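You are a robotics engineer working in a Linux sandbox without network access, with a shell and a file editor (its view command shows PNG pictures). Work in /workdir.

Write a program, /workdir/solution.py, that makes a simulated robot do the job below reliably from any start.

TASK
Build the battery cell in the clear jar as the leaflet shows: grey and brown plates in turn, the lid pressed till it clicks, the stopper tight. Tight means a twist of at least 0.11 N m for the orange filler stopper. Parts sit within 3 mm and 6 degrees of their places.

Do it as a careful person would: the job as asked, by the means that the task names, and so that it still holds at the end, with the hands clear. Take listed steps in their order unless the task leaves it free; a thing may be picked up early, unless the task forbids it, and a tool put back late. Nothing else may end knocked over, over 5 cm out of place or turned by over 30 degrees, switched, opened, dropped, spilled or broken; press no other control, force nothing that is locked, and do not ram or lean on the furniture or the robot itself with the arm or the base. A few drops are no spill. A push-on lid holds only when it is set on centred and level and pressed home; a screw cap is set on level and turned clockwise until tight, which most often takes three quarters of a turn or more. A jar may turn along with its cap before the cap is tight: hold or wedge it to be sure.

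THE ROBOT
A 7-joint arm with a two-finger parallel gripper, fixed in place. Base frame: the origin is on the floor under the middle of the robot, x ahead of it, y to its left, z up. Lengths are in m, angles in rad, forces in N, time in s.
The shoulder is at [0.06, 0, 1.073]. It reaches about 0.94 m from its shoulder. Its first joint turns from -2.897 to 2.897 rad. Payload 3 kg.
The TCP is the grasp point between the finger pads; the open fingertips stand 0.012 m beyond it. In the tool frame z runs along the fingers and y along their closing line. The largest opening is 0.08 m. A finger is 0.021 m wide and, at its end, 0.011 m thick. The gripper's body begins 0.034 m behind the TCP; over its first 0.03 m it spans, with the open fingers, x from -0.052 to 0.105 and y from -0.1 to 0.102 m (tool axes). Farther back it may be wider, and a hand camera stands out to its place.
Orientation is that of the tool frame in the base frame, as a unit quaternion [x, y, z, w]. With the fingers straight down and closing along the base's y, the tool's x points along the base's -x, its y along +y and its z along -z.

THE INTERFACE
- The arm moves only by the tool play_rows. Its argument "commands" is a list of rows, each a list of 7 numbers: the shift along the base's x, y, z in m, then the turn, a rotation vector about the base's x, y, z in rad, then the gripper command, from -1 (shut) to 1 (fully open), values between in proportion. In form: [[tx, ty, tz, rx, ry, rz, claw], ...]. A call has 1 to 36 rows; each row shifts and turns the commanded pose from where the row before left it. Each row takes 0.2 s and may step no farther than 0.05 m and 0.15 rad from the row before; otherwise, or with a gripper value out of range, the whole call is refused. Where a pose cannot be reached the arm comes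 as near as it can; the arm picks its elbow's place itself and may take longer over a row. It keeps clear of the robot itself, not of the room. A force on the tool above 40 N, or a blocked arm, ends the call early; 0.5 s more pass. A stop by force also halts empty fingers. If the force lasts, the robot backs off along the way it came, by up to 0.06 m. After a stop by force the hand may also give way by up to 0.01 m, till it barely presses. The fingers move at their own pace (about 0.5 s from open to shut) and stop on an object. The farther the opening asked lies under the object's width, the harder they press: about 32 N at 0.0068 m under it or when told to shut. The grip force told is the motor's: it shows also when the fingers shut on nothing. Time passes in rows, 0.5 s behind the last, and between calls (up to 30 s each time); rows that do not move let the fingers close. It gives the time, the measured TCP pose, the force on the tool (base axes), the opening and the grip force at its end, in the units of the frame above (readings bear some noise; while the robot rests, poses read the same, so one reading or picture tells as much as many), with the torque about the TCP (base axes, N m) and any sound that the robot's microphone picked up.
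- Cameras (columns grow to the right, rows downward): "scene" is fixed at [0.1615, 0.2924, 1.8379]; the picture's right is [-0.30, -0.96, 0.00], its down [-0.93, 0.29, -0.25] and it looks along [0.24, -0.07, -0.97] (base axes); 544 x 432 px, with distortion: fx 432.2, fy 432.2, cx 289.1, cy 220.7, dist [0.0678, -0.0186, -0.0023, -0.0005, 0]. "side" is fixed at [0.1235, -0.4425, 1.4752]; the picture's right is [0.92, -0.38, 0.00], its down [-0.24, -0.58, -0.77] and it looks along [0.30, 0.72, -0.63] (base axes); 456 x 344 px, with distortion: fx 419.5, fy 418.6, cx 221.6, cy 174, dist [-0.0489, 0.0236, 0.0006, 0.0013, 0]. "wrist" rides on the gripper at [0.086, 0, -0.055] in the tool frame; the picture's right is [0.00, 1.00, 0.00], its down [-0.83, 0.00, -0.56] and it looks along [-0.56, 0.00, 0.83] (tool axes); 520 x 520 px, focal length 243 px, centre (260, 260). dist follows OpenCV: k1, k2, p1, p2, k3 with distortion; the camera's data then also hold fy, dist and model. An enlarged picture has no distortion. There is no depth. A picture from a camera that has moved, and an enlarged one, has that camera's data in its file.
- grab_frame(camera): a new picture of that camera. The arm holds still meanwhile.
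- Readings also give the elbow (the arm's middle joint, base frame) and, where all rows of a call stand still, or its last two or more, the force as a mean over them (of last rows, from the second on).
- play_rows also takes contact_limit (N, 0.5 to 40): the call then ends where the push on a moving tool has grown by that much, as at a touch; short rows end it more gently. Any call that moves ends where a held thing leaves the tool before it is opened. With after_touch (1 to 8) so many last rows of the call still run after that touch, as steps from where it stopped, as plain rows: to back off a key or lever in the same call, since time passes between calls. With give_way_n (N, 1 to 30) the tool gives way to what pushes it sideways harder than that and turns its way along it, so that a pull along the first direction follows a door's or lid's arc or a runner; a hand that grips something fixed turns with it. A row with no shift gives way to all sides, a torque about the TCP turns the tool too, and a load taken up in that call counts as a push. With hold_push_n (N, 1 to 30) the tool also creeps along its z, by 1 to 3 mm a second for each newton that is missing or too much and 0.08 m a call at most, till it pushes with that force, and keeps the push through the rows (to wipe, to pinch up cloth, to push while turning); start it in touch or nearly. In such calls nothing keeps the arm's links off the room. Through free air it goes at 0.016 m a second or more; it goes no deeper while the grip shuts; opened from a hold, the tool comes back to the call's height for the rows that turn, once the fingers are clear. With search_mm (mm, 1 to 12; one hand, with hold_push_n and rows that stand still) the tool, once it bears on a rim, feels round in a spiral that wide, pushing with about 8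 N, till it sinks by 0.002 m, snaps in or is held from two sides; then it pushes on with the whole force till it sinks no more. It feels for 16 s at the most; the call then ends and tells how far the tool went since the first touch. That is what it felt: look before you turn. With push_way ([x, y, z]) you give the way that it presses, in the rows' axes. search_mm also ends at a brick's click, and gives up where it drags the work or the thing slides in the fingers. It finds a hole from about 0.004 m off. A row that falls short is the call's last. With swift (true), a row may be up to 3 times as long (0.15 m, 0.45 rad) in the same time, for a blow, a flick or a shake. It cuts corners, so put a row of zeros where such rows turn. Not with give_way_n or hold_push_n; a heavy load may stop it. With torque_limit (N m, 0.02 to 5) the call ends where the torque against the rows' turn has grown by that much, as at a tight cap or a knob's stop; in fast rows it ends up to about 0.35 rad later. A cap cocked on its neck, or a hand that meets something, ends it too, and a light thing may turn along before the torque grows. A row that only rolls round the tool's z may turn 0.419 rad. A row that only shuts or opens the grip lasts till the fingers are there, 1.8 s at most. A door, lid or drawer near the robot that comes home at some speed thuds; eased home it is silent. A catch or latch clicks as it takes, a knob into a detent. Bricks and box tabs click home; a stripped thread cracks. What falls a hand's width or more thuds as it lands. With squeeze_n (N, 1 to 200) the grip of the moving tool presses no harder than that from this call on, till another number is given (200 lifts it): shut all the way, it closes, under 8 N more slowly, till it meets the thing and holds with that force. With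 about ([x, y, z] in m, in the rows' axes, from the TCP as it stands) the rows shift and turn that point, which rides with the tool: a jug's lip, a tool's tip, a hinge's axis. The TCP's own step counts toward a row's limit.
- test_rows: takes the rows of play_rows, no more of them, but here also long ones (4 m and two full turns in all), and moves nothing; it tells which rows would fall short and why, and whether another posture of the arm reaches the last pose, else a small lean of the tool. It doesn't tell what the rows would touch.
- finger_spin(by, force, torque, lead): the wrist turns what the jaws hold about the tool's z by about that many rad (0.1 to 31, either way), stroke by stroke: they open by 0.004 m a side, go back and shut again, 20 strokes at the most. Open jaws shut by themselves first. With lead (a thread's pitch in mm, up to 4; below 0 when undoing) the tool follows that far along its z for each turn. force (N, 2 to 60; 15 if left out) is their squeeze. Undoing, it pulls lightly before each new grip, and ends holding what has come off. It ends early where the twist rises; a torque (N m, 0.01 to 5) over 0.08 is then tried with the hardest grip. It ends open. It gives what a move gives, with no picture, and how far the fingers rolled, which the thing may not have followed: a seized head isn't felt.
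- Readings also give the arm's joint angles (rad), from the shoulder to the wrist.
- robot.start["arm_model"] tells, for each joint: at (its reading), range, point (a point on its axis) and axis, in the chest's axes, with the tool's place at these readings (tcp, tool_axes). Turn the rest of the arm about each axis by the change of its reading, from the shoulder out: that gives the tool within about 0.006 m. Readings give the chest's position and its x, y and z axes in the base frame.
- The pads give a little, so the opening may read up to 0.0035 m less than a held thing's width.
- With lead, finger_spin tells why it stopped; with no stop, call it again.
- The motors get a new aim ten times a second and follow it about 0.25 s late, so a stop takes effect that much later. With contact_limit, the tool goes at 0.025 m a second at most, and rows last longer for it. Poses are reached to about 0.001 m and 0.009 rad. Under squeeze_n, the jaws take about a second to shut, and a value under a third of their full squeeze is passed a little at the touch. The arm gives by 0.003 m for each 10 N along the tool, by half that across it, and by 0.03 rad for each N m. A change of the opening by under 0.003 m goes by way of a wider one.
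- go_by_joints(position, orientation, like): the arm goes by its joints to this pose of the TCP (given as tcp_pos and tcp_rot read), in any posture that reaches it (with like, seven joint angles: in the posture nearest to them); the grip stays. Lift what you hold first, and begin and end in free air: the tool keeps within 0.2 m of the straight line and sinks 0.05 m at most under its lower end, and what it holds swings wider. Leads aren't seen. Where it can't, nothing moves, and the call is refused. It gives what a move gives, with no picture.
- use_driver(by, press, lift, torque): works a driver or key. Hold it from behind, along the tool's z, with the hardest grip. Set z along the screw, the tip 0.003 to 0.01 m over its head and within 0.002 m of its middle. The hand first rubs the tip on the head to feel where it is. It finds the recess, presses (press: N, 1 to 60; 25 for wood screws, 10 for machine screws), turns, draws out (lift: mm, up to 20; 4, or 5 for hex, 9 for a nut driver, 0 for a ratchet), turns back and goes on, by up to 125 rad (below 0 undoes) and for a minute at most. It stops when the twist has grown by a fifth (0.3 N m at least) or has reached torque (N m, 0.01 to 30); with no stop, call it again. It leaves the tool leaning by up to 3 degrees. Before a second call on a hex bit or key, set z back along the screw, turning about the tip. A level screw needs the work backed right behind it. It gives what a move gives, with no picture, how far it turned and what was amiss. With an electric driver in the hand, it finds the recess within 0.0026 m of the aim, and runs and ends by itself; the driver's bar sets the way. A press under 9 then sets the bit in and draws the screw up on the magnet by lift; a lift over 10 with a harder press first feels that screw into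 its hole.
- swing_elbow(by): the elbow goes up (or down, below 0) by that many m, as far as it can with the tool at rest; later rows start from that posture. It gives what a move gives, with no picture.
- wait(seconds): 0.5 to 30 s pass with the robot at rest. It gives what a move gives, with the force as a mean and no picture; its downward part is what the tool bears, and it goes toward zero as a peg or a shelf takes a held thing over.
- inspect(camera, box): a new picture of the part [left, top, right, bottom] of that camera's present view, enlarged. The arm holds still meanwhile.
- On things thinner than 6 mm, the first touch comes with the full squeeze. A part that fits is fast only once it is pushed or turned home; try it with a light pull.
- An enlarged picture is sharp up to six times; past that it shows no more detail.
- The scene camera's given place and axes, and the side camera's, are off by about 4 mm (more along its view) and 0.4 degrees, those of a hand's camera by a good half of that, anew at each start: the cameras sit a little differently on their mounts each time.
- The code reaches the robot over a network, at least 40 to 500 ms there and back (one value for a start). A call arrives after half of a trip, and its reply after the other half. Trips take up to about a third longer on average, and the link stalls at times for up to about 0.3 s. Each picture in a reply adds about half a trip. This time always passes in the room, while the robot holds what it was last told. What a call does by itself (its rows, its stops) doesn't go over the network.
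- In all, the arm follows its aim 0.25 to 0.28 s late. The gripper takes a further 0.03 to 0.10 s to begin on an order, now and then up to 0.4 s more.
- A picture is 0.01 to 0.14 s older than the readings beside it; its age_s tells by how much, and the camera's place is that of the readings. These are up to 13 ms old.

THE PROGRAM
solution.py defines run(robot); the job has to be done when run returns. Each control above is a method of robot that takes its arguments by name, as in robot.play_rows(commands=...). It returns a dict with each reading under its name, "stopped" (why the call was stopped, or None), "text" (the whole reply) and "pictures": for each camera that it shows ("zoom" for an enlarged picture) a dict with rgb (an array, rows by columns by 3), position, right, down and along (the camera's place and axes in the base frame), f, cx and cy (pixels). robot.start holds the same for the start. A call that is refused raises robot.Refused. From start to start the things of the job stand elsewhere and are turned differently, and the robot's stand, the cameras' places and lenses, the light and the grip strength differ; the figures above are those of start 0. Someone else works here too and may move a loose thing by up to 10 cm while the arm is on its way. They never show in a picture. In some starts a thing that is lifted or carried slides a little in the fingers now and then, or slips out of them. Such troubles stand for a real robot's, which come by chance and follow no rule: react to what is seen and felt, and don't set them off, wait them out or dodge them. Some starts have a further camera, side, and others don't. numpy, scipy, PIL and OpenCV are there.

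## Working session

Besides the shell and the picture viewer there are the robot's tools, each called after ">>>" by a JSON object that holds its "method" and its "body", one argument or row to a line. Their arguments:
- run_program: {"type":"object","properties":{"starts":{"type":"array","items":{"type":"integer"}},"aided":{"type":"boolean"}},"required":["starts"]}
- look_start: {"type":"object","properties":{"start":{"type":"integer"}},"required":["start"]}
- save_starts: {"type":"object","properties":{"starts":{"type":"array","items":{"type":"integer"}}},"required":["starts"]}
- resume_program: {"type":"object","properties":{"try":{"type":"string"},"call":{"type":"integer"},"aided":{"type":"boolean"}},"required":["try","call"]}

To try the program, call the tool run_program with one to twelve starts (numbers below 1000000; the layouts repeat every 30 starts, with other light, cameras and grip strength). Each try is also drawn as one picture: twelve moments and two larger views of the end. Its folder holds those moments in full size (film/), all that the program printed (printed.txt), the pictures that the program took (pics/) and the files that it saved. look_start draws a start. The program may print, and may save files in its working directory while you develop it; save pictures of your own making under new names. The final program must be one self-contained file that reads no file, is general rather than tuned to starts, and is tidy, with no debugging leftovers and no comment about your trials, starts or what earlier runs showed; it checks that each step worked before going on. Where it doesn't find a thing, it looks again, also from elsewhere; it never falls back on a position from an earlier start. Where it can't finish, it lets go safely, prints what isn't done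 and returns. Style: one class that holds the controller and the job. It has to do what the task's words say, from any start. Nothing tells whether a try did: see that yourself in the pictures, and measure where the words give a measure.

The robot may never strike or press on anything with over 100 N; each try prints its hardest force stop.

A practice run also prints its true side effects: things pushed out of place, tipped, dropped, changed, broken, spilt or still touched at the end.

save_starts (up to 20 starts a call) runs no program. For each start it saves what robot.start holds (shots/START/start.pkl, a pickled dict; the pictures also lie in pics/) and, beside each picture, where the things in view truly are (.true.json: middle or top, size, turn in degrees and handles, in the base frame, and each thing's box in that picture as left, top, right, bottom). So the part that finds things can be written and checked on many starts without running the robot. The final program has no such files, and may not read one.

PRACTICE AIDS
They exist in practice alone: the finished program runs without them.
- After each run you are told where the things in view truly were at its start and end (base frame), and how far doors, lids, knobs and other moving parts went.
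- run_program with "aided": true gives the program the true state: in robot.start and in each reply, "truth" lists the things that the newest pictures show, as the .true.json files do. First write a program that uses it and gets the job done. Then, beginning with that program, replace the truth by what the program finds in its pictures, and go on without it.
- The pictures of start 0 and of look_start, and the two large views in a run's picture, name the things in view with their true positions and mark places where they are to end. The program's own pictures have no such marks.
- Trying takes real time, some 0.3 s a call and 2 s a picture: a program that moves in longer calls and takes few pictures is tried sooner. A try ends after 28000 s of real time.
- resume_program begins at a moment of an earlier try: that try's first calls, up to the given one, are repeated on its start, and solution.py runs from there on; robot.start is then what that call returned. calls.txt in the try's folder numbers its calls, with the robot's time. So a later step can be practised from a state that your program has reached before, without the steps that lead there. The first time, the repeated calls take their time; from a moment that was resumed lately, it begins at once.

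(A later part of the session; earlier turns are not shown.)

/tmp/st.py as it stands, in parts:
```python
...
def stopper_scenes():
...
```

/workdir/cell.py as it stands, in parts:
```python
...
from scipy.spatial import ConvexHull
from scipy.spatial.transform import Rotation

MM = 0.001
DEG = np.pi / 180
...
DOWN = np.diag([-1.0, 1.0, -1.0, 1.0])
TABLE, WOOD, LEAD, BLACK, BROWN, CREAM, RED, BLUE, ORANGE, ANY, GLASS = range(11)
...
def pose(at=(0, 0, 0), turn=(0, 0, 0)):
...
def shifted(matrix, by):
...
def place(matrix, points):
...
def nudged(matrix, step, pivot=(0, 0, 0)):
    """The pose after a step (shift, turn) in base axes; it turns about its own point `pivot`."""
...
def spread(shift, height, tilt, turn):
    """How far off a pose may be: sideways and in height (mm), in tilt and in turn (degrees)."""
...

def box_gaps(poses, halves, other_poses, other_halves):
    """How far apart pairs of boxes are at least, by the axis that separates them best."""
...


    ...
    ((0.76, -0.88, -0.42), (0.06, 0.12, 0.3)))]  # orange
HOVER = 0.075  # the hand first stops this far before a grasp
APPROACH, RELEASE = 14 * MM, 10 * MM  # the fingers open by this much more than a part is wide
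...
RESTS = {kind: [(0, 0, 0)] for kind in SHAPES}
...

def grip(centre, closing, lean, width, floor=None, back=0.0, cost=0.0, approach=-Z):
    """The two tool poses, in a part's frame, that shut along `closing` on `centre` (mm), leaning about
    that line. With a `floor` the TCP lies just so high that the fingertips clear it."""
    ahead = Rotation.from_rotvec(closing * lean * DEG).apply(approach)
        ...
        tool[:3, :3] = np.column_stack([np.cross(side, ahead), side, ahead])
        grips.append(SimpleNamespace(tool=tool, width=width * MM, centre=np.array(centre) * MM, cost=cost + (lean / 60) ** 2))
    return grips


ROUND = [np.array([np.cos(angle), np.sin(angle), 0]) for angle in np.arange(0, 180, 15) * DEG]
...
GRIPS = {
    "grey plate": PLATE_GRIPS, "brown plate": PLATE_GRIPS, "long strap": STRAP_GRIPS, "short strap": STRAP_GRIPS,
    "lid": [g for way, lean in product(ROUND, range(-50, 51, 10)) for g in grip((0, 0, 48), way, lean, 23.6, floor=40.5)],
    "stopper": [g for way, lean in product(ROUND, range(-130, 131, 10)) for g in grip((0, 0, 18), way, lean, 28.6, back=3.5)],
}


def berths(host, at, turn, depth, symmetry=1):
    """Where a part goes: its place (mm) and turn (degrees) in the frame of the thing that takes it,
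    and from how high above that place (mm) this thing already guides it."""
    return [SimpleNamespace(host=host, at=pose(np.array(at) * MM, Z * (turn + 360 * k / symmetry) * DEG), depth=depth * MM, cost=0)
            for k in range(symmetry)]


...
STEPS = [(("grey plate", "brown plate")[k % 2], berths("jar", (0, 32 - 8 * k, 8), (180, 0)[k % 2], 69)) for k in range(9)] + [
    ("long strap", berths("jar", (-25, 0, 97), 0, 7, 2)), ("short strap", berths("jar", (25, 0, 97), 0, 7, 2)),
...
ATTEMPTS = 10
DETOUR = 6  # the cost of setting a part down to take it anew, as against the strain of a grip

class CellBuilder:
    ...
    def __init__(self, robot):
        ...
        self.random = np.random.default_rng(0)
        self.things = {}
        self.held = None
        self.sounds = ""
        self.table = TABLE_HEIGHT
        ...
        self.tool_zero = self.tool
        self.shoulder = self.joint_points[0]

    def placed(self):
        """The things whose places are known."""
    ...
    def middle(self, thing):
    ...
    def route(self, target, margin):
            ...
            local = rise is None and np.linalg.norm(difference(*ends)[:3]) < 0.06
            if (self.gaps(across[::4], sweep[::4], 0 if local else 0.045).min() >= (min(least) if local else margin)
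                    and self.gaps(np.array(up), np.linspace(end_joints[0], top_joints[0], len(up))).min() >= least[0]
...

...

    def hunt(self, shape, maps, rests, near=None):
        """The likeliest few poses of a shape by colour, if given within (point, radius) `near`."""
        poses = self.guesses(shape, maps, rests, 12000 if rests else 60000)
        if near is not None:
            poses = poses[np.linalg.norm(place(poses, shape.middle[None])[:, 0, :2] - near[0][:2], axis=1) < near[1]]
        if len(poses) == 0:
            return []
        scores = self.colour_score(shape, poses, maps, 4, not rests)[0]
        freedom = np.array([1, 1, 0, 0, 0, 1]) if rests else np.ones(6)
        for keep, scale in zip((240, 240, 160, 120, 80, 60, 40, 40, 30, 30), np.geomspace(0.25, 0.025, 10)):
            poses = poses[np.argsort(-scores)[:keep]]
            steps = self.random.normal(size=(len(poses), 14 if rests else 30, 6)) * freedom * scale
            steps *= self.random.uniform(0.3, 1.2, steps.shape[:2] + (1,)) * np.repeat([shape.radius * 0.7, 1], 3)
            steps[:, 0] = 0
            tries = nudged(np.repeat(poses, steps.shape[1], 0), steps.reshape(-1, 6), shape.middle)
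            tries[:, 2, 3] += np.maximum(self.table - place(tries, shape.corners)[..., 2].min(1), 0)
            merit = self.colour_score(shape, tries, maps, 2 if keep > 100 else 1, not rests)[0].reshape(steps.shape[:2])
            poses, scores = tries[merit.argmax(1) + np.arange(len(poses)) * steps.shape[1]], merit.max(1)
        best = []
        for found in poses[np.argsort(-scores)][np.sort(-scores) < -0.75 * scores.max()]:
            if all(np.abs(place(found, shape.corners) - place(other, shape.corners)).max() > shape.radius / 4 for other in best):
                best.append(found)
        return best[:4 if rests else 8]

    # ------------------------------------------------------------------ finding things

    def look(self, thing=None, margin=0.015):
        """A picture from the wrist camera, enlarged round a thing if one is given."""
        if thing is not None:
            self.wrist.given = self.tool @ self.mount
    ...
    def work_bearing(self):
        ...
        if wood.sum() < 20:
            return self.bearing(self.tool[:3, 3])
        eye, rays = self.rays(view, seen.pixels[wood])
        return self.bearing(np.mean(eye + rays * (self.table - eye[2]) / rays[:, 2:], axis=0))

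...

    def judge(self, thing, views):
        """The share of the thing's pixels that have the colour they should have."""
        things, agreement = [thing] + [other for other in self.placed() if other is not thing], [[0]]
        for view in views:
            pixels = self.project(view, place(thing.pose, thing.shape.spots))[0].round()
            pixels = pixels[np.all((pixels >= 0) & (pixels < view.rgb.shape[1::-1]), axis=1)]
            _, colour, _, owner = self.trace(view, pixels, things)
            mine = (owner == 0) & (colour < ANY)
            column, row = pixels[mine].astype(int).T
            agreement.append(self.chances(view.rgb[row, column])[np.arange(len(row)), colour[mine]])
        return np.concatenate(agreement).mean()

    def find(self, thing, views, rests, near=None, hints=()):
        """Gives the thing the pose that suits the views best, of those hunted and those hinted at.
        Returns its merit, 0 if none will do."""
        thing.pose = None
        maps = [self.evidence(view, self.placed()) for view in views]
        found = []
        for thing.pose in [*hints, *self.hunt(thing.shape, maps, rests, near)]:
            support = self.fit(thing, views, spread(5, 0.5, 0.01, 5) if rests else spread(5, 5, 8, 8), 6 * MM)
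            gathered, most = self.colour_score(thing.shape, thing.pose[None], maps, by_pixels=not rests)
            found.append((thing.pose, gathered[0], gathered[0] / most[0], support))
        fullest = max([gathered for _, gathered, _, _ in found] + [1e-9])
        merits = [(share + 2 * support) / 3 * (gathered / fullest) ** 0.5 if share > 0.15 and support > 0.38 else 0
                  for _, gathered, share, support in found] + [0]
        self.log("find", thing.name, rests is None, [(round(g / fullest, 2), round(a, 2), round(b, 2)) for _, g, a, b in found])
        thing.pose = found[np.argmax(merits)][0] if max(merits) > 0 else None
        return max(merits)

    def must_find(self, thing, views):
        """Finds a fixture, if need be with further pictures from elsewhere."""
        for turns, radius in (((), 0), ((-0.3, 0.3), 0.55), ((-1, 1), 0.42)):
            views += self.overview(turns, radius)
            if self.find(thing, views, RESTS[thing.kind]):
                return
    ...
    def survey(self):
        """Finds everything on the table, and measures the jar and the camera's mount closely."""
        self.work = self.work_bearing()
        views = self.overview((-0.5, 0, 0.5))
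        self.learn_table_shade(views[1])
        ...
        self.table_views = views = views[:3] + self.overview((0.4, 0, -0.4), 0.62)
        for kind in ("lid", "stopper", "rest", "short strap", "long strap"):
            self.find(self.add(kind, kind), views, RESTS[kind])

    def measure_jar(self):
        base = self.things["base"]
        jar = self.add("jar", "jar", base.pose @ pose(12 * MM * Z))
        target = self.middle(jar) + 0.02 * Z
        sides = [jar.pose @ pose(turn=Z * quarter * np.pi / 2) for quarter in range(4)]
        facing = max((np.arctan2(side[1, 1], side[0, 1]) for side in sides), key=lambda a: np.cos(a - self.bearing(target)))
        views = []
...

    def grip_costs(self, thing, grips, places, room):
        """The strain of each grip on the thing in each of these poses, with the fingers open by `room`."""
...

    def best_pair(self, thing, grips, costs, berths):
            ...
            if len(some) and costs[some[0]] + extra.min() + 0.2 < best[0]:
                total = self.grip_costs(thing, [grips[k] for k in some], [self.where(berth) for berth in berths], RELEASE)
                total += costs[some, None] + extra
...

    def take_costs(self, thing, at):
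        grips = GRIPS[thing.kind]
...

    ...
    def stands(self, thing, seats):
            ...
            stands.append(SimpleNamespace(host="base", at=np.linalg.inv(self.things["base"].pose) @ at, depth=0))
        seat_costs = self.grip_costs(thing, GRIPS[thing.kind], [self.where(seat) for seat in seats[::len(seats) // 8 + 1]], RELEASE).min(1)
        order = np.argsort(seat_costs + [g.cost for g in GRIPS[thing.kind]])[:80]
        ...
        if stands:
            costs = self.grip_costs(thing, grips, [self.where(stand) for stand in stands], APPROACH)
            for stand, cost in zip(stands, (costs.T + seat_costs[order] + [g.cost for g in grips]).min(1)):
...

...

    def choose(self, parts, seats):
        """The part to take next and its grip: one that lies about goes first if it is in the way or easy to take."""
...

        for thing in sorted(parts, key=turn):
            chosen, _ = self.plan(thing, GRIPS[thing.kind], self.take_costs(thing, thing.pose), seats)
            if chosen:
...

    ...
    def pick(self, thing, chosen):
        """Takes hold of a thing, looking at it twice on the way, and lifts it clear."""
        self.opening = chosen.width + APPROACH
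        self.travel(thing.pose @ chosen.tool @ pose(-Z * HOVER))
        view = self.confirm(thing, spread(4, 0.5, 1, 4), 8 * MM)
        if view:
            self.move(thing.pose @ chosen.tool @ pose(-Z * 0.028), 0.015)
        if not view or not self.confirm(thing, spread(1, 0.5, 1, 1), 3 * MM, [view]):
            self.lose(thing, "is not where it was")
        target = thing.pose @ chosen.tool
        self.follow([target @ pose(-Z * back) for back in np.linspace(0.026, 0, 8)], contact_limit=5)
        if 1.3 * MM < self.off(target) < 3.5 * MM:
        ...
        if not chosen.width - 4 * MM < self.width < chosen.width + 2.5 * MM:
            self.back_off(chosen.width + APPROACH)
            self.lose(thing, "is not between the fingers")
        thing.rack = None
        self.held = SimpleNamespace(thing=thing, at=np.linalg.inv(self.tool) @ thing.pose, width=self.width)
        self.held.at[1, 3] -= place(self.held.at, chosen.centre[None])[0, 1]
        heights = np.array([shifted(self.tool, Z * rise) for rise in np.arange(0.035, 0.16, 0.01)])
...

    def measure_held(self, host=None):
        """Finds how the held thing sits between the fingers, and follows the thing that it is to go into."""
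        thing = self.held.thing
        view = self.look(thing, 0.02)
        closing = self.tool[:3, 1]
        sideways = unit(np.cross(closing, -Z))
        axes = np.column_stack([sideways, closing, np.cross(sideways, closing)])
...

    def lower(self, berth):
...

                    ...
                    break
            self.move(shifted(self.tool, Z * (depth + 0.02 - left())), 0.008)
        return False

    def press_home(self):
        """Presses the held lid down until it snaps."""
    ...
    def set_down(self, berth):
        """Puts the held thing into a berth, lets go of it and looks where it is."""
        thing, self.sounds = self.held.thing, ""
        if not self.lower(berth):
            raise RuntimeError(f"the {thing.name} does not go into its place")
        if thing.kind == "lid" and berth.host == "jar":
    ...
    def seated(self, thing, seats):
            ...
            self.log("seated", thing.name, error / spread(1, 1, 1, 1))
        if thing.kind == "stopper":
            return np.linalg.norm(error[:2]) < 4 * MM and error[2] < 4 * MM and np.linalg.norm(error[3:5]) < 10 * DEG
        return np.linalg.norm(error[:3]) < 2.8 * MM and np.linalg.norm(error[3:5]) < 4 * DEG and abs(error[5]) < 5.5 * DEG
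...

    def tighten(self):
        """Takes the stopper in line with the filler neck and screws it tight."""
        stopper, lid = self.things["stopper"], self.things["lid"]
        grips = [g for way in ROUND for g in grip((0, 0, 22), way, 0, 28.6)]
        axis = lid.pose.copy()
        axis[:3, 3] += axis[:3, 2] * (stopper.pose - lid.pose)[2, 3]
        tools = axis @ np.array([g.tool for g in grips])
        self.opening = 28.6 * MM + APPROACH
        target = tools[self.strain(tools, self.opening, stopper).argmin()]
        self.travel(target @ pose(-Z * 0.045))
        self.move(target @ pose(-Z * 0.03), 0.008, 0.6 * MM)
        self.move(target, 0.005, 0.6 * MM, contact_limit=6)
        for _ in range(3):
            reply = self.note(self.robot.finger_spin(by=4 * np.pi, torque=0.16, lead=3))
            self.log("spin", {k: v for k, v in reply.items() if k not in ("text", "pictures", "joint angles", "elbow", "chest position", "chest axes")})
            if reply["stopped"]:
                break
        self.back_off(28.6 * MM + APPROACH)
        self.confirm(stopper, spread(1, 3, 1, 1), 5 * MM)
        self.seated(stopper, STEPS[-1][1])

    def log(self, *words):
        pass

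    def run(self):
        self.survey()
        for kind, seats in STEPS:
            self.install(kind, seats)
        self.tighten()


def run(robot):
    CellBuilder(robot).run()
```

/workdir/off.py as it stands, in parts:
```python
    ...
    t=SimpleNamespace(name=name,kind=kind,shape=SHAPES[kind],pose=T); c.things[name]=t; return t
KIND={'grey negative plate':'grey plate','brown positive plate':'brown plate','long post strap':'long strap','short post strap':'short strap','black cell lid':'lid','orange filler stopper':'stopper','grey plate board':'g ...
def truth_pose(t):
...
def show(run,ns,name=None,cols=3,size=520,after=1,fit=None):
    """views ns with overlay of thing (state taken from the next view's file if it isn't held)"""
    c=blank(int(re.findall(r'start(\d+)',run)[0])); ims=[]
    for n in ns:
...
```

View /tmp/a.png

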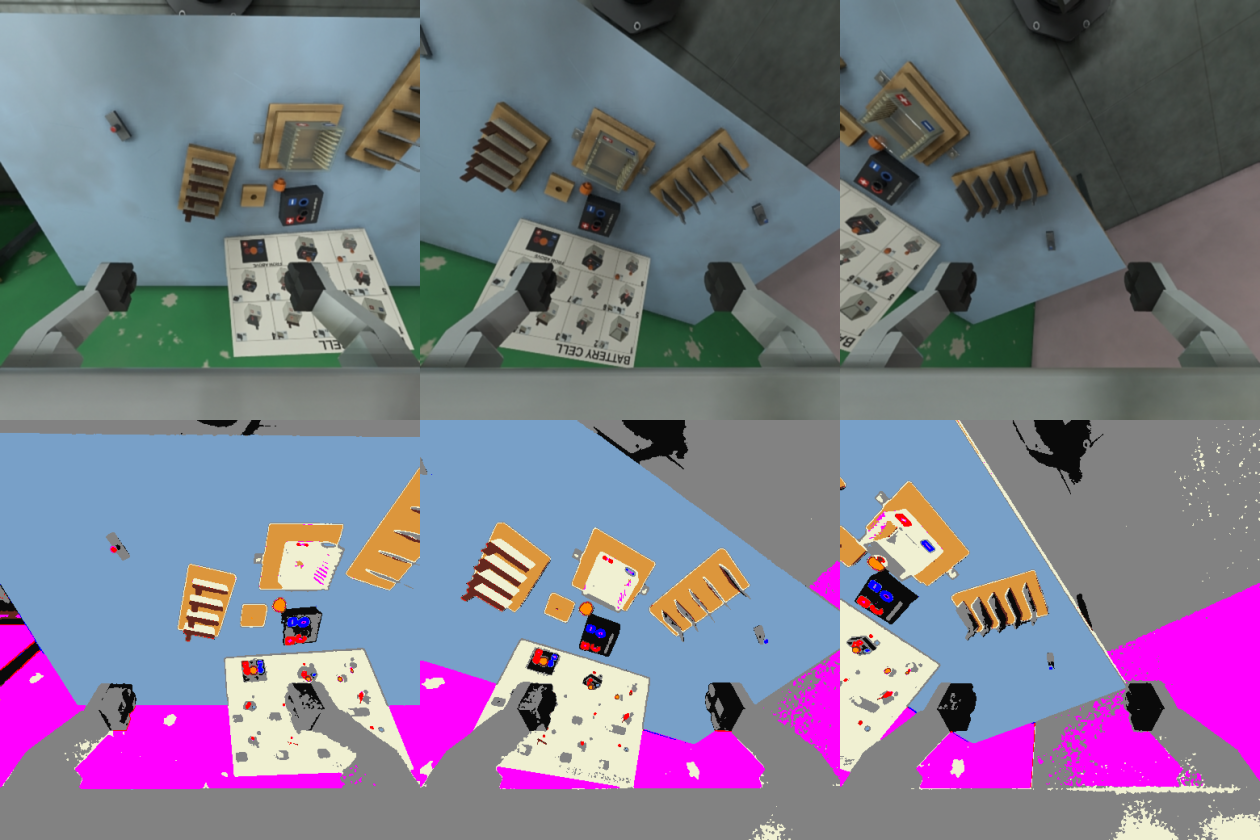

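```bash
cd /workdir; cat > /tmp/e.py <<'E'
from ed import *
method('d','hunt','''
    def hunt(self, shape, maps, rests, near=None):
        """The likeliest few poses of a shape by colour, if given within (point, radius) `near`."""
        poses = self.guesses(shape, maps, rests, 12000 if rests else 60000)
        if near is not None:
            poses = poses[np.linalg.norm(place(poses, shape.middle[None])[:, 0, :2] - near[0][:2], axis=1) < near[1]]
        if len(poses) == 0:
            return []
        scores = self.colour_score(shape, poses, maps, 4, not rests)[0]
        freedom = np.array([1, 1, 0, 0, 0, 1]) if rests else np.ones(6)
        for keep, scale in zip((240, 240, 160, 120, 80, 60, 50, 50, 40, 40), np.geomspace(0.25, 0.025, 10)):
            poses = poses[fittest(place(poses, shape.middle[None])[:, 0], scores, shape.radius * 0.7, keep)]
            steps = self.random.normal(size=(len(poses), 14 if rests else 30, 6)) * freedom * scale
            steps *= self.random.uniform(0.3, 1.2, steps.shape[:2] + (1,)) * np.repeat([shape.radius * 0.7, 1], 3)
            steps[:, 0] = 0
            steps[:, 1] = [0, 0, 0, 0, 0, np.pi]
            tries = nudged(np.repeat(poses, steps.shape[1], 0), steps.reshape(-1, 6), shape.middle)
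            tries[:, 2, 3] += np.maximum(self.table - place(tries, shape.corners)[..., 2].min(1), 0)
            merit = self.colour_score(shape, tries, maps, 2 if keep > 100 else 1, not rests)[0].reshape(steps.shape[:2])
            poses, scores = tries[merit.argmax(1) + np.arange(len(poses)) * steps.shape[1]], merit.max(1)
        corners, best = place(poses, shape.corners), []
        for k in np.argsort(-scores):
            nearby = np.linalg.norm((corners - corners[k]).mean(1), axis=1) < shape.radius
            if (scores[k] > max(0.75 * scores[nearby].max(), 0.3 * scores.max(), 0)
                    and all(np.abs(corners[k] - corners[other]).max() > shape.radius / 4 for other in best)):
                best.append(k)
        best = np.array(best, int)
        return list(poses[best[fittest(corners[best].mean(1), scores[best], shape.radius, 6 if rests else 8)]])
''')
sub('a','''def box_gaps(''','''def fittest(points, scores, radius, count):
    """Which entries score best, each counting less the more of the better ones lie within `radius` of it."""
    order = np.argsort(-scores)[:2500]
    crowd = np.tril(cdist(points[order], points[order]) < radius).sum(1)
    return order[np.argsort(-scores[order] * np.exp(-2 * crowd / count))[:count]]


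def box_gaps(''')
sub('a','from scipy.spatial.transform','from scipy.spatial.distance import cdist\nfrom scipy.spatial.transform')
method('e','judge','''
    def judge(self, thing, views):
        """The share of the thing's pixels that have the colour they should have; 0 if red and blue are swapped."""
        things, agreement, marks = [thing] + [other for other in self.placed() if other is not thing], [[0]], [[0]]
        for view in views:
            pixels = self.project(view, place(thing.pose, thing.shape.spots))[0].round()
            pixels = pixels[np.all((pixels >= 0) & (pixels < view.rgb.shape[1::-1]), axis=1)]
            _, colour, _, owner = self.trace(view, pixels, things)
            mine = (owner == 0) & (colour < ANY)
            (column, row), colour = pixels[mine].astype(int).T, colour[mine]
            chance = self.chances(view.rgb[row, column])
            agreement.append(chance[np.arange(len(row)), colour])
            marks += [(chance[:, own] - chance[:, other])[colour == own] for own, other in ((RED, BLUE), (BLUE, RED))]
        return np.concatenate(agreement).mean() * (np.concatenate(marks).mean() > -0.1)
''')
method('e','find','''
    def find(self, thing, views, rests, near=None, hints=()):
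        """Gives the thing the pose that suits the views best, of those hunted and those hinted at.
        Returns its merit, 0 if none will do."""
        thing.pose = None
        maps = [self.evidence(view, self.placed()) for view in views]
        found = []
        for thing.pose in [*hints, *self.hunt(thing.shape, maps, rests, near)]:
            support = self.fit(thing, views, spread(5, 0.5, 0.01, 5) if rests else spread(5, 5, 8, 8), 6 * MM)
            (gathered,), (most,) = self.colour_score(thing.shape, thing.pose[None], maps, by_pixels=not rests)
            self.log("  cand", thing.name, self.middle(thing) * 1000, round(gathered / most, 2), round(support, 2), round(self.judge(thing, views), 2))
            if gathered > 0.15 * most and support > 0.38 and self.judge(thing, views) > 0.3:
                found.append(SimpleNamespace(pose=thing.pose, middle=self.middle(thing), gathered=gathered,
                                             merit=(gathered / most + 2 * support) / 3))
        for entry in found:
            nearby = [other.gathered for other in found if np.linalg.norm(other.middle - entry.middle) < thing.shape.radius]
            entry.merit *= (entry.gathered / max(nearby)) ** 0.35 * (entry.gathered / max(other.gathered for other in found)) ** 0.15
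        best = max(found, key=lambda entry: entry.merit, default=SimpleNamespace(pose=None, merit=0))
        self.log("find", thing.name, rests is None, np.sort([e.merit * 100 for e in found])[::-1], best.merit and best.middle * 1000)
        thing.pose = best.pose
        return best.merit
''')
E
python3 /tmp/e.py; cat > /tmp/sv.py <<'E'
from off import *
import truths,time,sys
def resurvey(run,verbose=False,seed=0):
    s=int(re.findall(r'start(\d+)',run)[0]); c=blank(s); c.random=np.random.default_rng(seed)
    if verbose: c.log=lambda *w: print(*w)
    S=dict(states(run)); n=next(n for n,st in S.items() if 'long strap' in st['things'])
    first=[restore(c,f'runs/{run}/v{k}.pkl') for k in (3,4,5)]; c.things={}; c.learn_table_shade(first[1])
    c.find(c.add('leaflet','leaflet'),first,RESTS['leaflet']); out=[]
    ref=S[n]['things']
    def rep(k,m):
        t=c.things[k]; tr=[u for u in truths.things(s%30) if KIND[u['name']]==k]
        want=np.array(tr[0]['centre']) if tr else None if ref[k][1] is None else place(ref[k][1],t.shape.middle[None])[0]
        out.append(f"{k[:7]} {m:.2f} "+('none' if t.pose is None else '?' if want is None else '%.0f'%(np.linalg.norm((c.middle(t)-want)[:2])*1e3)))
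    for k in ('brown rack','grey rack'):
        r=c.add(k,k); r.shape=c.loaded_shape(r,c.slots(r)); rep(k,c.find(r,first,RESTS[k]))
    rep('base',c.find(c.add('base','base'),first,RESTS['base']))
    views=first+[load(c,f'runs/{run}/v{k}.pkl') for k in (n-3,n-2,n-1)]
    restore(c,f'runs/{run}/v{n-1}.pkl')
    for v in views: v.chance=None
    for k in ("lid", "stopper", "rest", "short strap", "long strap"): rep(k,c.find(c.add(k,k),views,RESTS[k]))
    print(run,' | '.join(out),flush=True); return c
E
cat > /tmp/t.py <<'E'
exec(open('/tmp/sv.py').read())
t=time.time()
resurvey('016_start12',True)
print(time.time()-t)
for r in ('016_start0','016_start3','016_start16','015_start4'): resurvey(r)
E
python3 - < /tmp/t.py
```

```text
  cand leaflet [867.76 269.63 868.76] 0.79 0.73 0.84
  cand leaflet [877.79 263.83 870.96] 0.77 0.52 0.85
  cand leaflet [1246.66  369.44  872.07] 0.86 0.15 0.88
  cand leaflet [1043.61  340.86  872.52] 0.8 0.19 0.87
find leaflet False [74.94 59.55] [867.76 269.63 868.76]
  cand brown rack [436.41 407.61 790.27] 0.47 0.32 0.41
  cand brown rack [613.96  -9.38 790.16] 0.56 0.79 0.88
  cand brown rack [474.53 396.34 790.32] 0.45 0.31 0.4
  cand brown rack [500.71 210.59 789.95] 0.14 0.12 0.38
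find brown rack False [71.2] [613.96  -9.38 790.16]
  cand grey rack [455.57 402.14 790.06] 0.72 0.55 0.74
find grey rack False [60.96] [455.57 402.14 790.06]
  cand base [507.34 197.68 785.95] 0.82 0.73 0.85
find base False [76.4] [507.34 197.68 785.95]
  cand lid [677.64 241.48 767.08] 0.54 0.69 0.8
find lid False [64.06] [677.64 241.48 767.08]
  cand stopper [616.5  178.79 753.96] 0.8 0.75 0.8
find stopper False [76.4] [616.5  178.79 753.96]
  cand rest [653.74 117.79 747.93] 0.85 0.8 0.88
find rest False [81.9] [653.74 117.79 747.93]
  cand short strap [462.88 638.15 757.62] 0.44 0.44 0.0
  cand short strap [462.9  638.16 757.61] 0.46 0.44 0.0
  cand short strap [ 484.28 -193.21  757.8 ] 0.41 0.54 0.68
  cand short strap [ 484.27 -193.22  757.8 ] 0.43 0.54 0.67
find short strap False [50.11 48.65] [ 484.27 -193.22  757.8 ]
  cand long strap [463.39 639.14 757.69] 0.47 0.64 0.69
  cand long strap [463.37 639.07 757.7 ] 0.47 0.64 0.69
find long strap False [58.36 58.09] [463.39 639.14 757.69]
016_start12 brown r 0.71 2 | grey ra 0.61 5 | base 0.76 3 | lid 0.64 3 | stopper 0.76 3 | rest 0.82 0 | short s 0.50 2 | long st 0.58 4
66.29324865341187
016_start0 brown r 0.71 3 | grey ra 0.66 3 | base 0.76 3 | lid 0.50 2 | stopper 0.75 1 | rest 0.84 0 | short s 0.70 3 | long st 0.52 3
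016_start3 brown r 0.65 2 | grey ra 0.73 3 | base 0.78 2 | lid 0.54 4 | stopper 0.77 2 | rest 0.83 2 | short s 0.64 2 | long st 0.63 3
016_start16 brown r 0.69 3 | grey ra 0.72 2 | base 0.72 3 | lid 0.61 5 | stopper 0.78 2 | rest 0.83 0 | short s 0.63 2 | long st 0.67 3
015_start4 brown r 0.66 4 | grey ra 0.64 2 | base 0.71 2 | lid 0.61 2 | stopper 0.80 2 | rest 0.84 0 | short s 0.77 2 | long st 0.55 3
```

```bash
cd /workdir; grep -h -A3 "spin" runs/016_start3/log.txt | cut -c1-700; grep -h "STOPPED\|HEARD" runs/016_start*/log.txt runs/015*/log.txt | cut -d' ' -f2- | cut -c1-120 | sort | uniq -c
```

```text
[27|284] spin {'stopped': 'the twist at the wrist rose to the torque asked for', 'time': 283.6, 'tcp_pos': [0.2903, 0.5023, 0.8956], 'tcp_rot': [0.789, -0.614, -0.003, 0.002], 'force': [0.4, 0.1, -0.2], 'mean force': [0.14, 0.02, -0.22], 'wrist_torque': [0.03, 0.0, 0.05], 'width': 0.0438, 'finger_force': 0.0, 'fingers rolled': 11.746, 'strokes': 6}
[28|287] confirm stopper 0.78 0.94 [ 0.  -0.3 -5.9 -0.1 -0.2 -0.3]
[28|287] seated stopper [ 0.4  0.  -5.9 -0.6 -0.4 -0.1]
real 353 cpu 111
      1 HEARD pop
      5 HEARD snap
      1 STOPPED stopped in row 3: the force on the tool passed its limit at 49 N (the readings are from after the stop); the com
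      1 STOPPED stopped in row 5: the held thing left the tool; the commanded pose is now the measured one
      2 STOPPED the twist at the wrist rose to the torque asked for
```

```bash
cd /workdir; cat > /tmp/e.py <<'E'
from ed import *
sub('b','''def grip(centre, closing, lean, width, floor=None, back=0.0, cost=0.0, approach=-Z):
    """The two tool poses, in a part's frame, that shut along `closing` on `centre` (mm), leaning about
    that line. With a `floor` the TCP lies just so high that the fingertips clear it."""''','''def grip(centre, closing, lean, width, floor=None, back=0.0, cost=0.0, twist=0, room=APPROACH, approach=-Z):
    """The two tool poses, in a part's frame, that shut along `closing` on `centre` (mm), leaning about
    that line. With a `floor` the TCP lies just so high that the fingertips clear it. With a `twist`
    the hand comes turned by so many degrees, and the part turns into line as the fingers shut."""''')
sub('b','''        grips.append(SimpleNamespace(tool=tool, width=width * MM, centre=np.array(centre) * MM, cost=cost + (lean / 60) ** 2))
''','''        grips.append(SimpleNamespace(tool=tool, take=tool @ pose(turn=Z * twist * DEG), width=width * MM, opening=width * MM + room,
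                                     centre=np.array(centre) * MM, cost=cost + (lean / 60) ** 2))
''')
sub('b','''28.6, back=3.5)],
}
''','''28.6, back=3.5)],
}
# Less certain grips, for parts that lie where the usual ones don't reach them.
SPARE_GRIPS = {
    "stopper": [g for way, lean, (twist, room) in product(ROUND, range(-135, 136, 15), ((0, 8), (-20, 12), (20, 12)))
                for g in grip((0, 0, 18), way, lean, 28.6, back=7, cost=3, twist=twist, room=room * MM)] + [
        g for way, lean, twist in product(ROUND, (0, 180), (-15, 0, 15))
        for g in grip((0, 0, 14), Z, lean, 28.3, back=4, cost=3 - (lean / 60) ** 2, twist=twist, approach=way)],
}
''')
method('f','grip_costs','''
    def grip_costs(self, thing, grips, places, taking):
        """The strain of taking the thing, or of letting go of it, by each grip in each of these poses."""
        costs = np.zeros((len(grips), len(places)))
        openings = np.array([g.opening if taking else g.width + RELEASE for g in grips])
        for opening in np.unique(openings):
            which = np.flatnonzero(openings == opening)
            tools = np.array([at @ (grips[k].take if taking else grips[k].tool) for k in which for at in places])
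            costs[which] = self.strain(tools, opening, thing).reshape(len(which), -1)
        return costs
''')
sub('f','for berth in berths], RELEASE)','for berth in berths], False)')
method('f','take_costs','''
    def takes(self, thing):
        """The grips for a thing as it lies, and what each of them costs."""
        grips, costs = [], []
        for more in (GRIPS[thing.kind], SPARE_GRIPS.get(thing.kind)):
            if more and min(costs, default=np.inf) > AWKWARD:
                grips += more
                costs += list(self.grip_costs(thing, more, [thing.pose], True)[:, 0] + [g.cost for g in more])
        return grips, np.array(costs)

    def hemmed_in(self, stopper):
        """Whether the stopper is easier to take now than when the finished cell stands beside it."""
        if stopper.pose is None or np.linalg.norm(self.middle(stopper) - self.middle(self.things["jar"])) > 0.2:
            return False
        parts = [thing for thing in self.things.values() if thing.kind in GRIPS and thing is not stopper]
        poses, seats = [part.pose for part in parts], dict(STEPS)
        for part in parts:
            part.pose = self.where(seats[part.kind][0])
        later = self.takes(stopper)[1].min()
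        for part, part.pose in zip(parts, poses):
            pass
        self.log("hemmed", later, later > AWKWARD and self.takes(stopper)[1].min())
        return later > AWKWARD and self.takes(stopper)[1].min() < later - 1
''')
sub('f','''        for part, part.pose in zip(parts, poses):
            pass
''','''        for part, at in zip(parts, poses):
            part.pose = at
''')
sub('f','for seat in seats[::len(seats) // 8 + 1]], RELEASE)','for seat in seats[::len(seats) // 8 + 1]], False)')
sub('f','for stand in stands], APPROACH)','for stand in stands], True)')
method('f','plan','''
    def plan(self, thing, grips, costs, seats, aside):
        """The best grip and the berth to go to with it: a seat, unless a detour is easier or the thing is to go `aside`."""
        best = self.best_pair(thing, grips, costs, [] if aside else seats)
        if best[0] > costs.min() + DETOUR + 3:
            best = min(best, self.best_pair(thing, grips, costs, self.stands(thing, seats)), key=lambda entry: entry[0])
        self.log("plan", thing.name, round(best[0], 2), best[1] and (round(best[1].width, 4), best[1].tool[:3, 2], best[2].host))
        return best[1:]
''')
sub('f','def choose(self, parts, seats):','def choose(self, parts, seats, aside):')
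sub('f','self.plan(thing, GRIPS[thing.kind], self.take_costs(thing, thing.pose), seats)','self.plan(thing, *self.takes(thing), seats, aside)')
sub('f','''        self.opening = chosen.width + APPROACH
        self.travel(thing.pose @ chosen.tool @ pose(-Z * HOVER))''','''        self.opening = chosen.opening
        self.travel(thing.pose @ chosen.take @ pose(-Z * HOVER))''')
sub('f','self.move(thing.pose @ chosen.tool @ pose(-Z * 0.028)','self.move(thing.pose @ chosen.take @ pose(-Z * 0.028)')
sub('f','target = thing.pose @ chosen.tool\n','target = thing.pose @ chosen.take\n')
sub('f','self.back_off(chosen.width + APPROACH)','self.back_off(chosen.opening)')
sub('f','''        self.held = SimpleNamespace(thing=thing, at=np.linalg.inv(self.tool) @ thing.pose, width=self.width)
''','''        in_line = self.tool @ np.linalg.inv(chosen.take) @ chosen.tool
        self.held = SimpleNamespace(thing=thing, at=np.linalg.inv(in_line) @ thing.pose, width=self.width, misses=0)
''')
sub('f','''            self.move(shifted(self.tool, Z * (depth + 0.02 - left())), 0.008)
''','''            if thing.kind == "stopper" and self.follow(self.line(self.tool, shifted(self.tool, Z * 5 * MM), 0.5 * MM), contact_limit=4):
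                return True  # its thread has caught
            self.move(shifted(self.tool, Z * (depth + 0.02 - left())), 0.008)
''')
method('f','press_home','''
    def snapped(self):
        """Whether the lid was heard to snap on, and not to pop off since."""
        return self.sounds.rfind("snap") > self.sounds.rfind("pop")

    def press_home(self):
        """Presses the held lid down until it snaps."""
        for limit in (15, 25, 33):
            if not self.snapped():
                self.follow(self.line(self.tool, shifted(self.tool, -Z * 0.012), MM), contact_limit=limit)
                self.log("press", limit, self.tool[2, 3], self.force, self.sounds)
''')
sub('f','''        thing, self.sounds = self.held.thing, ""
        if not self.lower(berth):
''','''        thing = self.held.thing
        if not self.lower(berth):
            self.held.misses += 1
''')
sub('f','''        if thing.kind == "stopper":
            return np.linalg.norm(error[:2])''','''        if thing.kind == "lid":
            return self.snapped()
        if thing.kind == "stopper":
            return np.linalg.norm(error[:2])''')
method('f','advance','''
    def put(self, seats, aside):
        """Brings the held part to a seat, or else to where it can be taken anew."""
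        self.measure_held()
        holding = SimpleNamespace(tool=np.linalg.inv(self.held.at), width=self.held.width)
        _, berth = self.plan(self.held.thing, [holding], np.zeros(1), seats, aside)
        if berth is None:
            raise RuntimeError(f"there is nowhere to put the {self.held.thing.name}")
        self.set_down(berth)

    def advance(self, kind, seats, aside):
        """Does the next thing that brings a part of this kind nearer to its seat, or `aside`. True once one is there."""
        parts = [thing for thing in self.things.values() if thing.kind == kind and not thing.done]
        if not self.held:
            for thing in parts:
                if thing.pose is None:
                    self.search(thing, seats)
                if not aside and self.seated(thing, seats):
                    thing.done = True
                    return True
            if kind == "stopper" and not self.study(parts[0]):
                return False
            if aside and not self.hemmed_in(parts[0]):
                return True
            self.pick(*self.choose(parts, seats, aside))
        self.put(seats, aside or self.held.misses == 2)
        return False
''')
method('f','install','''
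    def persist(self, step, *arguments):
        """Repeats a step until it reports success."""
        trouble = "it did not succeed"
        for _ in range(ATTEMPTS):
            try:
                if step(*arguments):
                    return
            except (RuntimeError, self.robot.Refused) as error:
                trouble = str(error)
                print(f"Trying again, as {trouble}.")
        raise RuntimeError(trouble)
''')
method('f','tighten','''
    def tighten(self):
        """Takes the stopper in line with the filler neck and screws it tight. One that binds too early is
        unscrewed and set on anew. True once it has gone down its thread and the twist has risen."""
        stopper, lid = self.things["stopper"], self.things["lid"]
        if not stopper.done:
            self.persist(self.advance, *STEPS[-1], False)
        grips = [g for way in ROUND for g in grip((0, 0, 22), way, 0, 28.6)]
        axis = lid.pose @ pose(Z * (stopper.pose - lid.pose)[2, 3])
        chosen = grips[self.grip_costs(stopper, grips, [axis], True).argmin()]
        self.opening, target = chosen.opening, axis @ chosen.tool
        self.travel(target @ pose(-Z * 0.045))
        self.move(target @ pose(-Z * 0.03), 0.008, 0.6 * MM)
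        self.move(target, 0.005, 0.6 * MM, contact_limit=6)
        reply = self.note(self.robot.finger_spin(by=20, torque=TWIST, lead=PITCH))
        self.log("spin", reply["stopped"], reply["fingers rolled"], (self.tool - target)[2, 3])
        risen = "twist" in str(reply["stopped"])
        self.back_off(chosen.opening)
        if not self.confirm(stopper, spread(1, 4, 1, 1), 7 * MM) or not self.seated(stopper, STEPS[-1][1]):
            stopper.done = False
            self.lose(stopper, "is not on the filler neck")
        height = (stopper.pose - lid.pose)[2, 3]
        self.log("height", height)
        if risen and height > SCREWED_DOWN:
            self.unscrew(stopper, lid.pose @ pose(Z * height), chosen)
        return risen and height <= SCREWED_DOWN

    def unscrew(self, stopper, at, chosen):
        """Undoes the stopper and lifts it off."""
        self.move(at @ chosen.tool, 0.005, 0.6 * MM, contact_limit=6)
        reply = self.note(self.robot.finger_spin(by=-20, lead=-PITCH))
        self.log("unscrew", reply["stopped"], reply["fingers rolled"], self.width, reply["finger_force"], reply["text"][:400])
        if self.width > chosen.width + 2.5 * MM:
            return self.back_off(chosen.opening)
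        self.opening, stopper.done = 0.0, False
        self.held = SimpleNamespace(thing=stopper, at=np.linalg.inv(chosen.tool), width=self.width, misses=0)
        self.move(shifted(self.tool, Z * 0.03), 0.002, contact_limit=4)

    def withdraw(self):
        """Sets down what the hand still holds, and takes the hand away from the work."""
        if self.held:
            self.put(dict(STEPS)[self.held.thing.kind], True)
        else:
            self.set_opening(max(self.width, self.opening))
            self.travel(pose(self.shoulder + [0.42 * np.cos(self.work), 0.42 * np.sin(self.work), 0.07], Z * self.work) @ DOWN, 0.01)
            return True
''')
method('f','run','''
    def run(self):
        to_do = [f"the {kind}" for kind, _ in STEPS] + ["tightening the stopper"]
        try:
            self.persist(self.survey)
            for kind, seats in STEPS:
                if not self.snapped() and self.hemmed_in(self.things["stopper"]):
                    self.persist(self.advance, *STEPS[-1], True)
                self.persist(self.advance, kind, seats, False)
                to_do.pop(0)
            self.persist(self.tighten)
            print("The cell is built.")
        except RuntimeError as trouble:
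            print(f"Giving up, as {trouble}. Not done: {', '.join(to_do)}.")
        try:
            self.persist(self.withdraw)
        except RuntimeError as trouble:
            print(f"The hand could not be cleared, as {trouble}.")
''')
sub('b','''DETOUR = 6''','''TWIST, PITCH = 0.16, 3  # the stopper is turned until this torque (N m); its thread's pitch (mm)
SCREWED_DOWN = 50 * MM  # a tight stopper stands no higher over the lid's rim
AWKWARD = 5  # a grip that strains more is avoided if there is another way
DETOUR = 6''')
sub('e','''        for kind in ("lid", "stopper", "rest", "short strap", "long strap"):
            self.find(self.add(kind, kind), views, RESTS[kind])
''','''        for kind in ("lid", "stopper", "rest", "short strap", "long strap"):
            self.find(self.add(kind, kind), views, RESTS[kind])
        stopper = self.things["stopper"]
        if stopper.pose is None:
            self.search(stopper, [])
        elif np.linalg.norm(self.middle(stopper) - self.middle(self.things["jar"])) < 0.14:
            self.study(stopper)
        return True
''')
sub('e','''        self.work = self.work_bearing()
''','''        self.things = {}
        self.work = self.work_bearing()
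''')
sub('c','''        self.shoulder = self.joint_points[0]
''','''        self.shoulder = self.joint_points[0]
        self.work = self.bearing(self.tool[:3, 3])
''')
sub('e','''            return self.bearing(self.tool[:3, 3])
''','''            return self.work
''')
sub('c','0 if local else 0.045','0 if local else CRUISE')
sub('b','''HOVER = 0.075''','''CRUISE = 0.09  # longer ways keep above all that stands this high, known or not
HOVER = 0.075''')
E
python3 /tmp/e.py; cat > /tmp/t.py <<'E'
exec(open('/tmp/st.py').read())
import time
for s,c in stopper_scenes():
    t=time.time(); c.log=lambda *w: print('  ',*w); print(s, c.hemmed_in(c.things['stopper']), round(time.time()-t,1))
E
python3 - < /tmp/t.py
```

```text
   hemmed 3.2487304373399915 False
0 False 0.2
   hemmed 1.907177085163712 False
4 False 0.5
   hemmed 6.2193260792574625 inf
12 False 0.5
   hemmed inf 5.78931256556427
16 True 2.5
   hemmed 4.403777395052919 False
19 False 0.4
   hemmed 4.404105093097209 False
-19 False 0.4
   hemmed 0.38500326145320163 False
1 False 0.4
```

```bash
cd /workdir; cat > solution.py <<'E'
import sys; sys.path.insert(0,'/workdir')
import devrun, numpy as np, pickle
def job(c,m):
    from cell import pose,shifted,nudged,X,Y,Z,MM,DEG,spread,place
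    r=c.robot
    def truth(tag):
        rep=r.grab_frame(camera='wrist')
        T=[t for t in rep['truth'] if 'plate' in t['name'] and 'board' not in t['name'] and np.linalg.norm(np.array(t['centre'])-c.tool[:3,3])<0.11]
        c.log(tag,'w',c.width,'tcp',c.tool[:3,3]*1000,[(t['centre'],t['yaw'],t.get('tilt')) for t in T])
    c.survey()
    for kind,seats in m.STEPS[:2]:
        parts=[t for t in c.things.values() if t.kind==kind]
        f0=np.array(c.note(r.wait(seconds=2))['mean force'])
        c.pick(*c.choose(parts,seats,False)); p=c.held.thing
        c.log('weight x100',(np.array(c.note(r.wait(seconds=2))['mean force'])-f0)*100)
        spot=c.free_spots(p)[0]
        def lay():
            best=None
            ats=[pose(spot+2*MM*Z,Z*y)@pose(turn=X*s*25*DEG) for y in np.arange(0,6.28,.5) for s in (1,-1)]
            tools=np.array([a@np.linalg.inv(c.held.at) for a in ats]); t=tools[c.strain(tools,.04,p).argmin()]
            c.travel(shifted(t,Z*.04)); c.move(t,.005); c.held=None; c.set_opening(.04); c.move(shifted(c.tool,Z*.05))
            p.last=spot; p.pose=None; c.search(p,seats)
        lay()
        for lean,squeezes in ((0,(200,16,10,7,5,4,3)),(40,(200,12,7,4))):
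            truth('flat')
            up=np.sign(p.pose[2,1])
            # approach along -up*y, leaning toward the lug end
            ahead=-up*Y*np.cos(lean*DEG)-Z*np.sin(lean*DEG)
            tip=np.array([25,-up*2,82])*MM
            gs=[]
            for side in (X,-X):
                t=np.eye(4); t[:3,:3]=np.column_stack([np.cross(side,ahead),side,ahead]); t[:3,3]=tip-12*MM*ahead+up*Y*(9*MM*np.sin(lean*DEG)+1.5*MM); gs.append(t)
            g=gs[c.strain(p.pose@np.array(gs),.028,p).argmin()]
            c.opening=.028; c.travel(p.pose@g@pose(-Z*.06)); c.confirm(p,spread(3,.5,1,3),6*MM)
            t=p.pose@g; c.move(shifted(t,Z*4*MM),.01,0.8*MM)
            st=c.follow(c.line(c.tool,shifted(t,-Z*6*MM),.5*MM),contact_limit=3)
            c.log('touch',st and st[:30],(c.tool-t)[:3,3]*1000,c.force)
            c.set_opening(0); truth('shut')
            c.move(shifted(c.tool,Z*.12),.006)
            for s in squeezes:
                c.note(r.play_rows(commands=[[0,0,0,0,0,0,-1]]*8,squeeze_n=s)); truth(f'squeeze {s}')
                if c.width<.005: break
            c.note(r.play_rows(commands=[[0,0,0,0,0,0,-1]]*4,squeeze_n=200)); truth('full')
            if c.width>.005:
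                c.follow(c.line(c.tool,shifted(c.tool,-Z*.1),.002),contact_limit=3)
            c.set_opening(.04); c.move(shifted(c.tool,Z*.05)); p.last=spot; p.pose=None; c.search(p,seats)
def run(robot): devrun.main(robot,job)
E
```

```text
(no output)
```

>>> {"method": "run_program", "body": {
  "starts": [3],
  "aided": true
}}

```text
start 3: the program ran to its end; ended at 708 s after 249 calls; force stops 0; side effects: none; picture: runs/017_start3/film.png
truly, at the start (base frame, m): grey negative plate middle [0.068, 0.592, 0.794], turned -42.0 degrees; grey negative plate middle [0.095, 0.621, 0.794], turned -42.0 degrees; grey negative plate middle [0.122, 0.651, 0.794], turned -42.0 degrees; grey negative plate middle [0.149, 0.68, 0.794], turned -42.0 degrees; grey negative plate middle [0.176, 0.71, 0.794], turned -42.0 degrees; long post strap middle [0.06, 0.807, 0.758], turned -54.0 degrees; brown positive plate middle [0.363, 0.276, 0.794], turned -48.0 degrees; brown positive plate middle [0.393, 0.302, 0.794], turned -48.0 degrees; brown positive plate middle [0.423, 0.329, 0.794], turned -48.0 degrees; brown positive plate middle [0.453, 0.356, 0.794], turned -48.0 degrees; short post strap middle [0.528, 0.484, 0.758], turned -111.0 degrees; black cell lid middle [0.254, 0.807, 0.767], turned 149.0 degrees; orange filler stopper middle [0.22, 0.427, 0.754], turned -90.0 degrees; clear cell jar middle [0.29, 0.502, 0.792], turned -45.0 degrees; brown plate board middle [0.408, 0.316, 0.753], turned -48.0 degrees; vent rest middle [0.449, 0.548, 0.748], turned -45.0 degrees
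truly, at the end (base frame, m): grey negative plate middle [0.538, 0.156, 0.742], turned -66.0 degrees; grey negative plate middle [0.095, 0.621, 0.794], turned -42.0 degrees; grey negative plate middle [0.122, 0.651, 0.794], turned -42.0 degrees; grey negative plate middle [0.149, 0.68, 0.794], turned -42.0 degrees; grey negative plate middle [0.176, 0.71, 0.794], turned -42.0 degrees; long post strap middle [0.06, 0.807, 0.758], turned -54.0 degrees; brown positive plate middle [0.669, 0.314, 0.742], turned 2.0 degrees; brown positive plate middle [0.393, 0.302, 0.794], turned -48.0 degrees; brown positive plate middle [0.423, 0.329, 0.794], turned -48.0 degrees; brown positive plate middle [0.453, 0.356, 0.794], turned -48.0 degrees; short post strap middle [0.528, 0.484, 0.758], turned -111.0 degrees; black cell lid middle [0.254, 0.807, 0.767], turned 149.0 degrees; orange filler stopper middle [0.22, 0.427, 0.754], turned -90.0 degrees; brown plate board middle [0.408, 0.316, 0.753], turned -48.0 degrees; vent rest middle [0.449, 0.548, 0.748], turned -45.0 degrees; clear cell jar middle [0.29, 0.502, 0.792], turned -45.0 degrees
```

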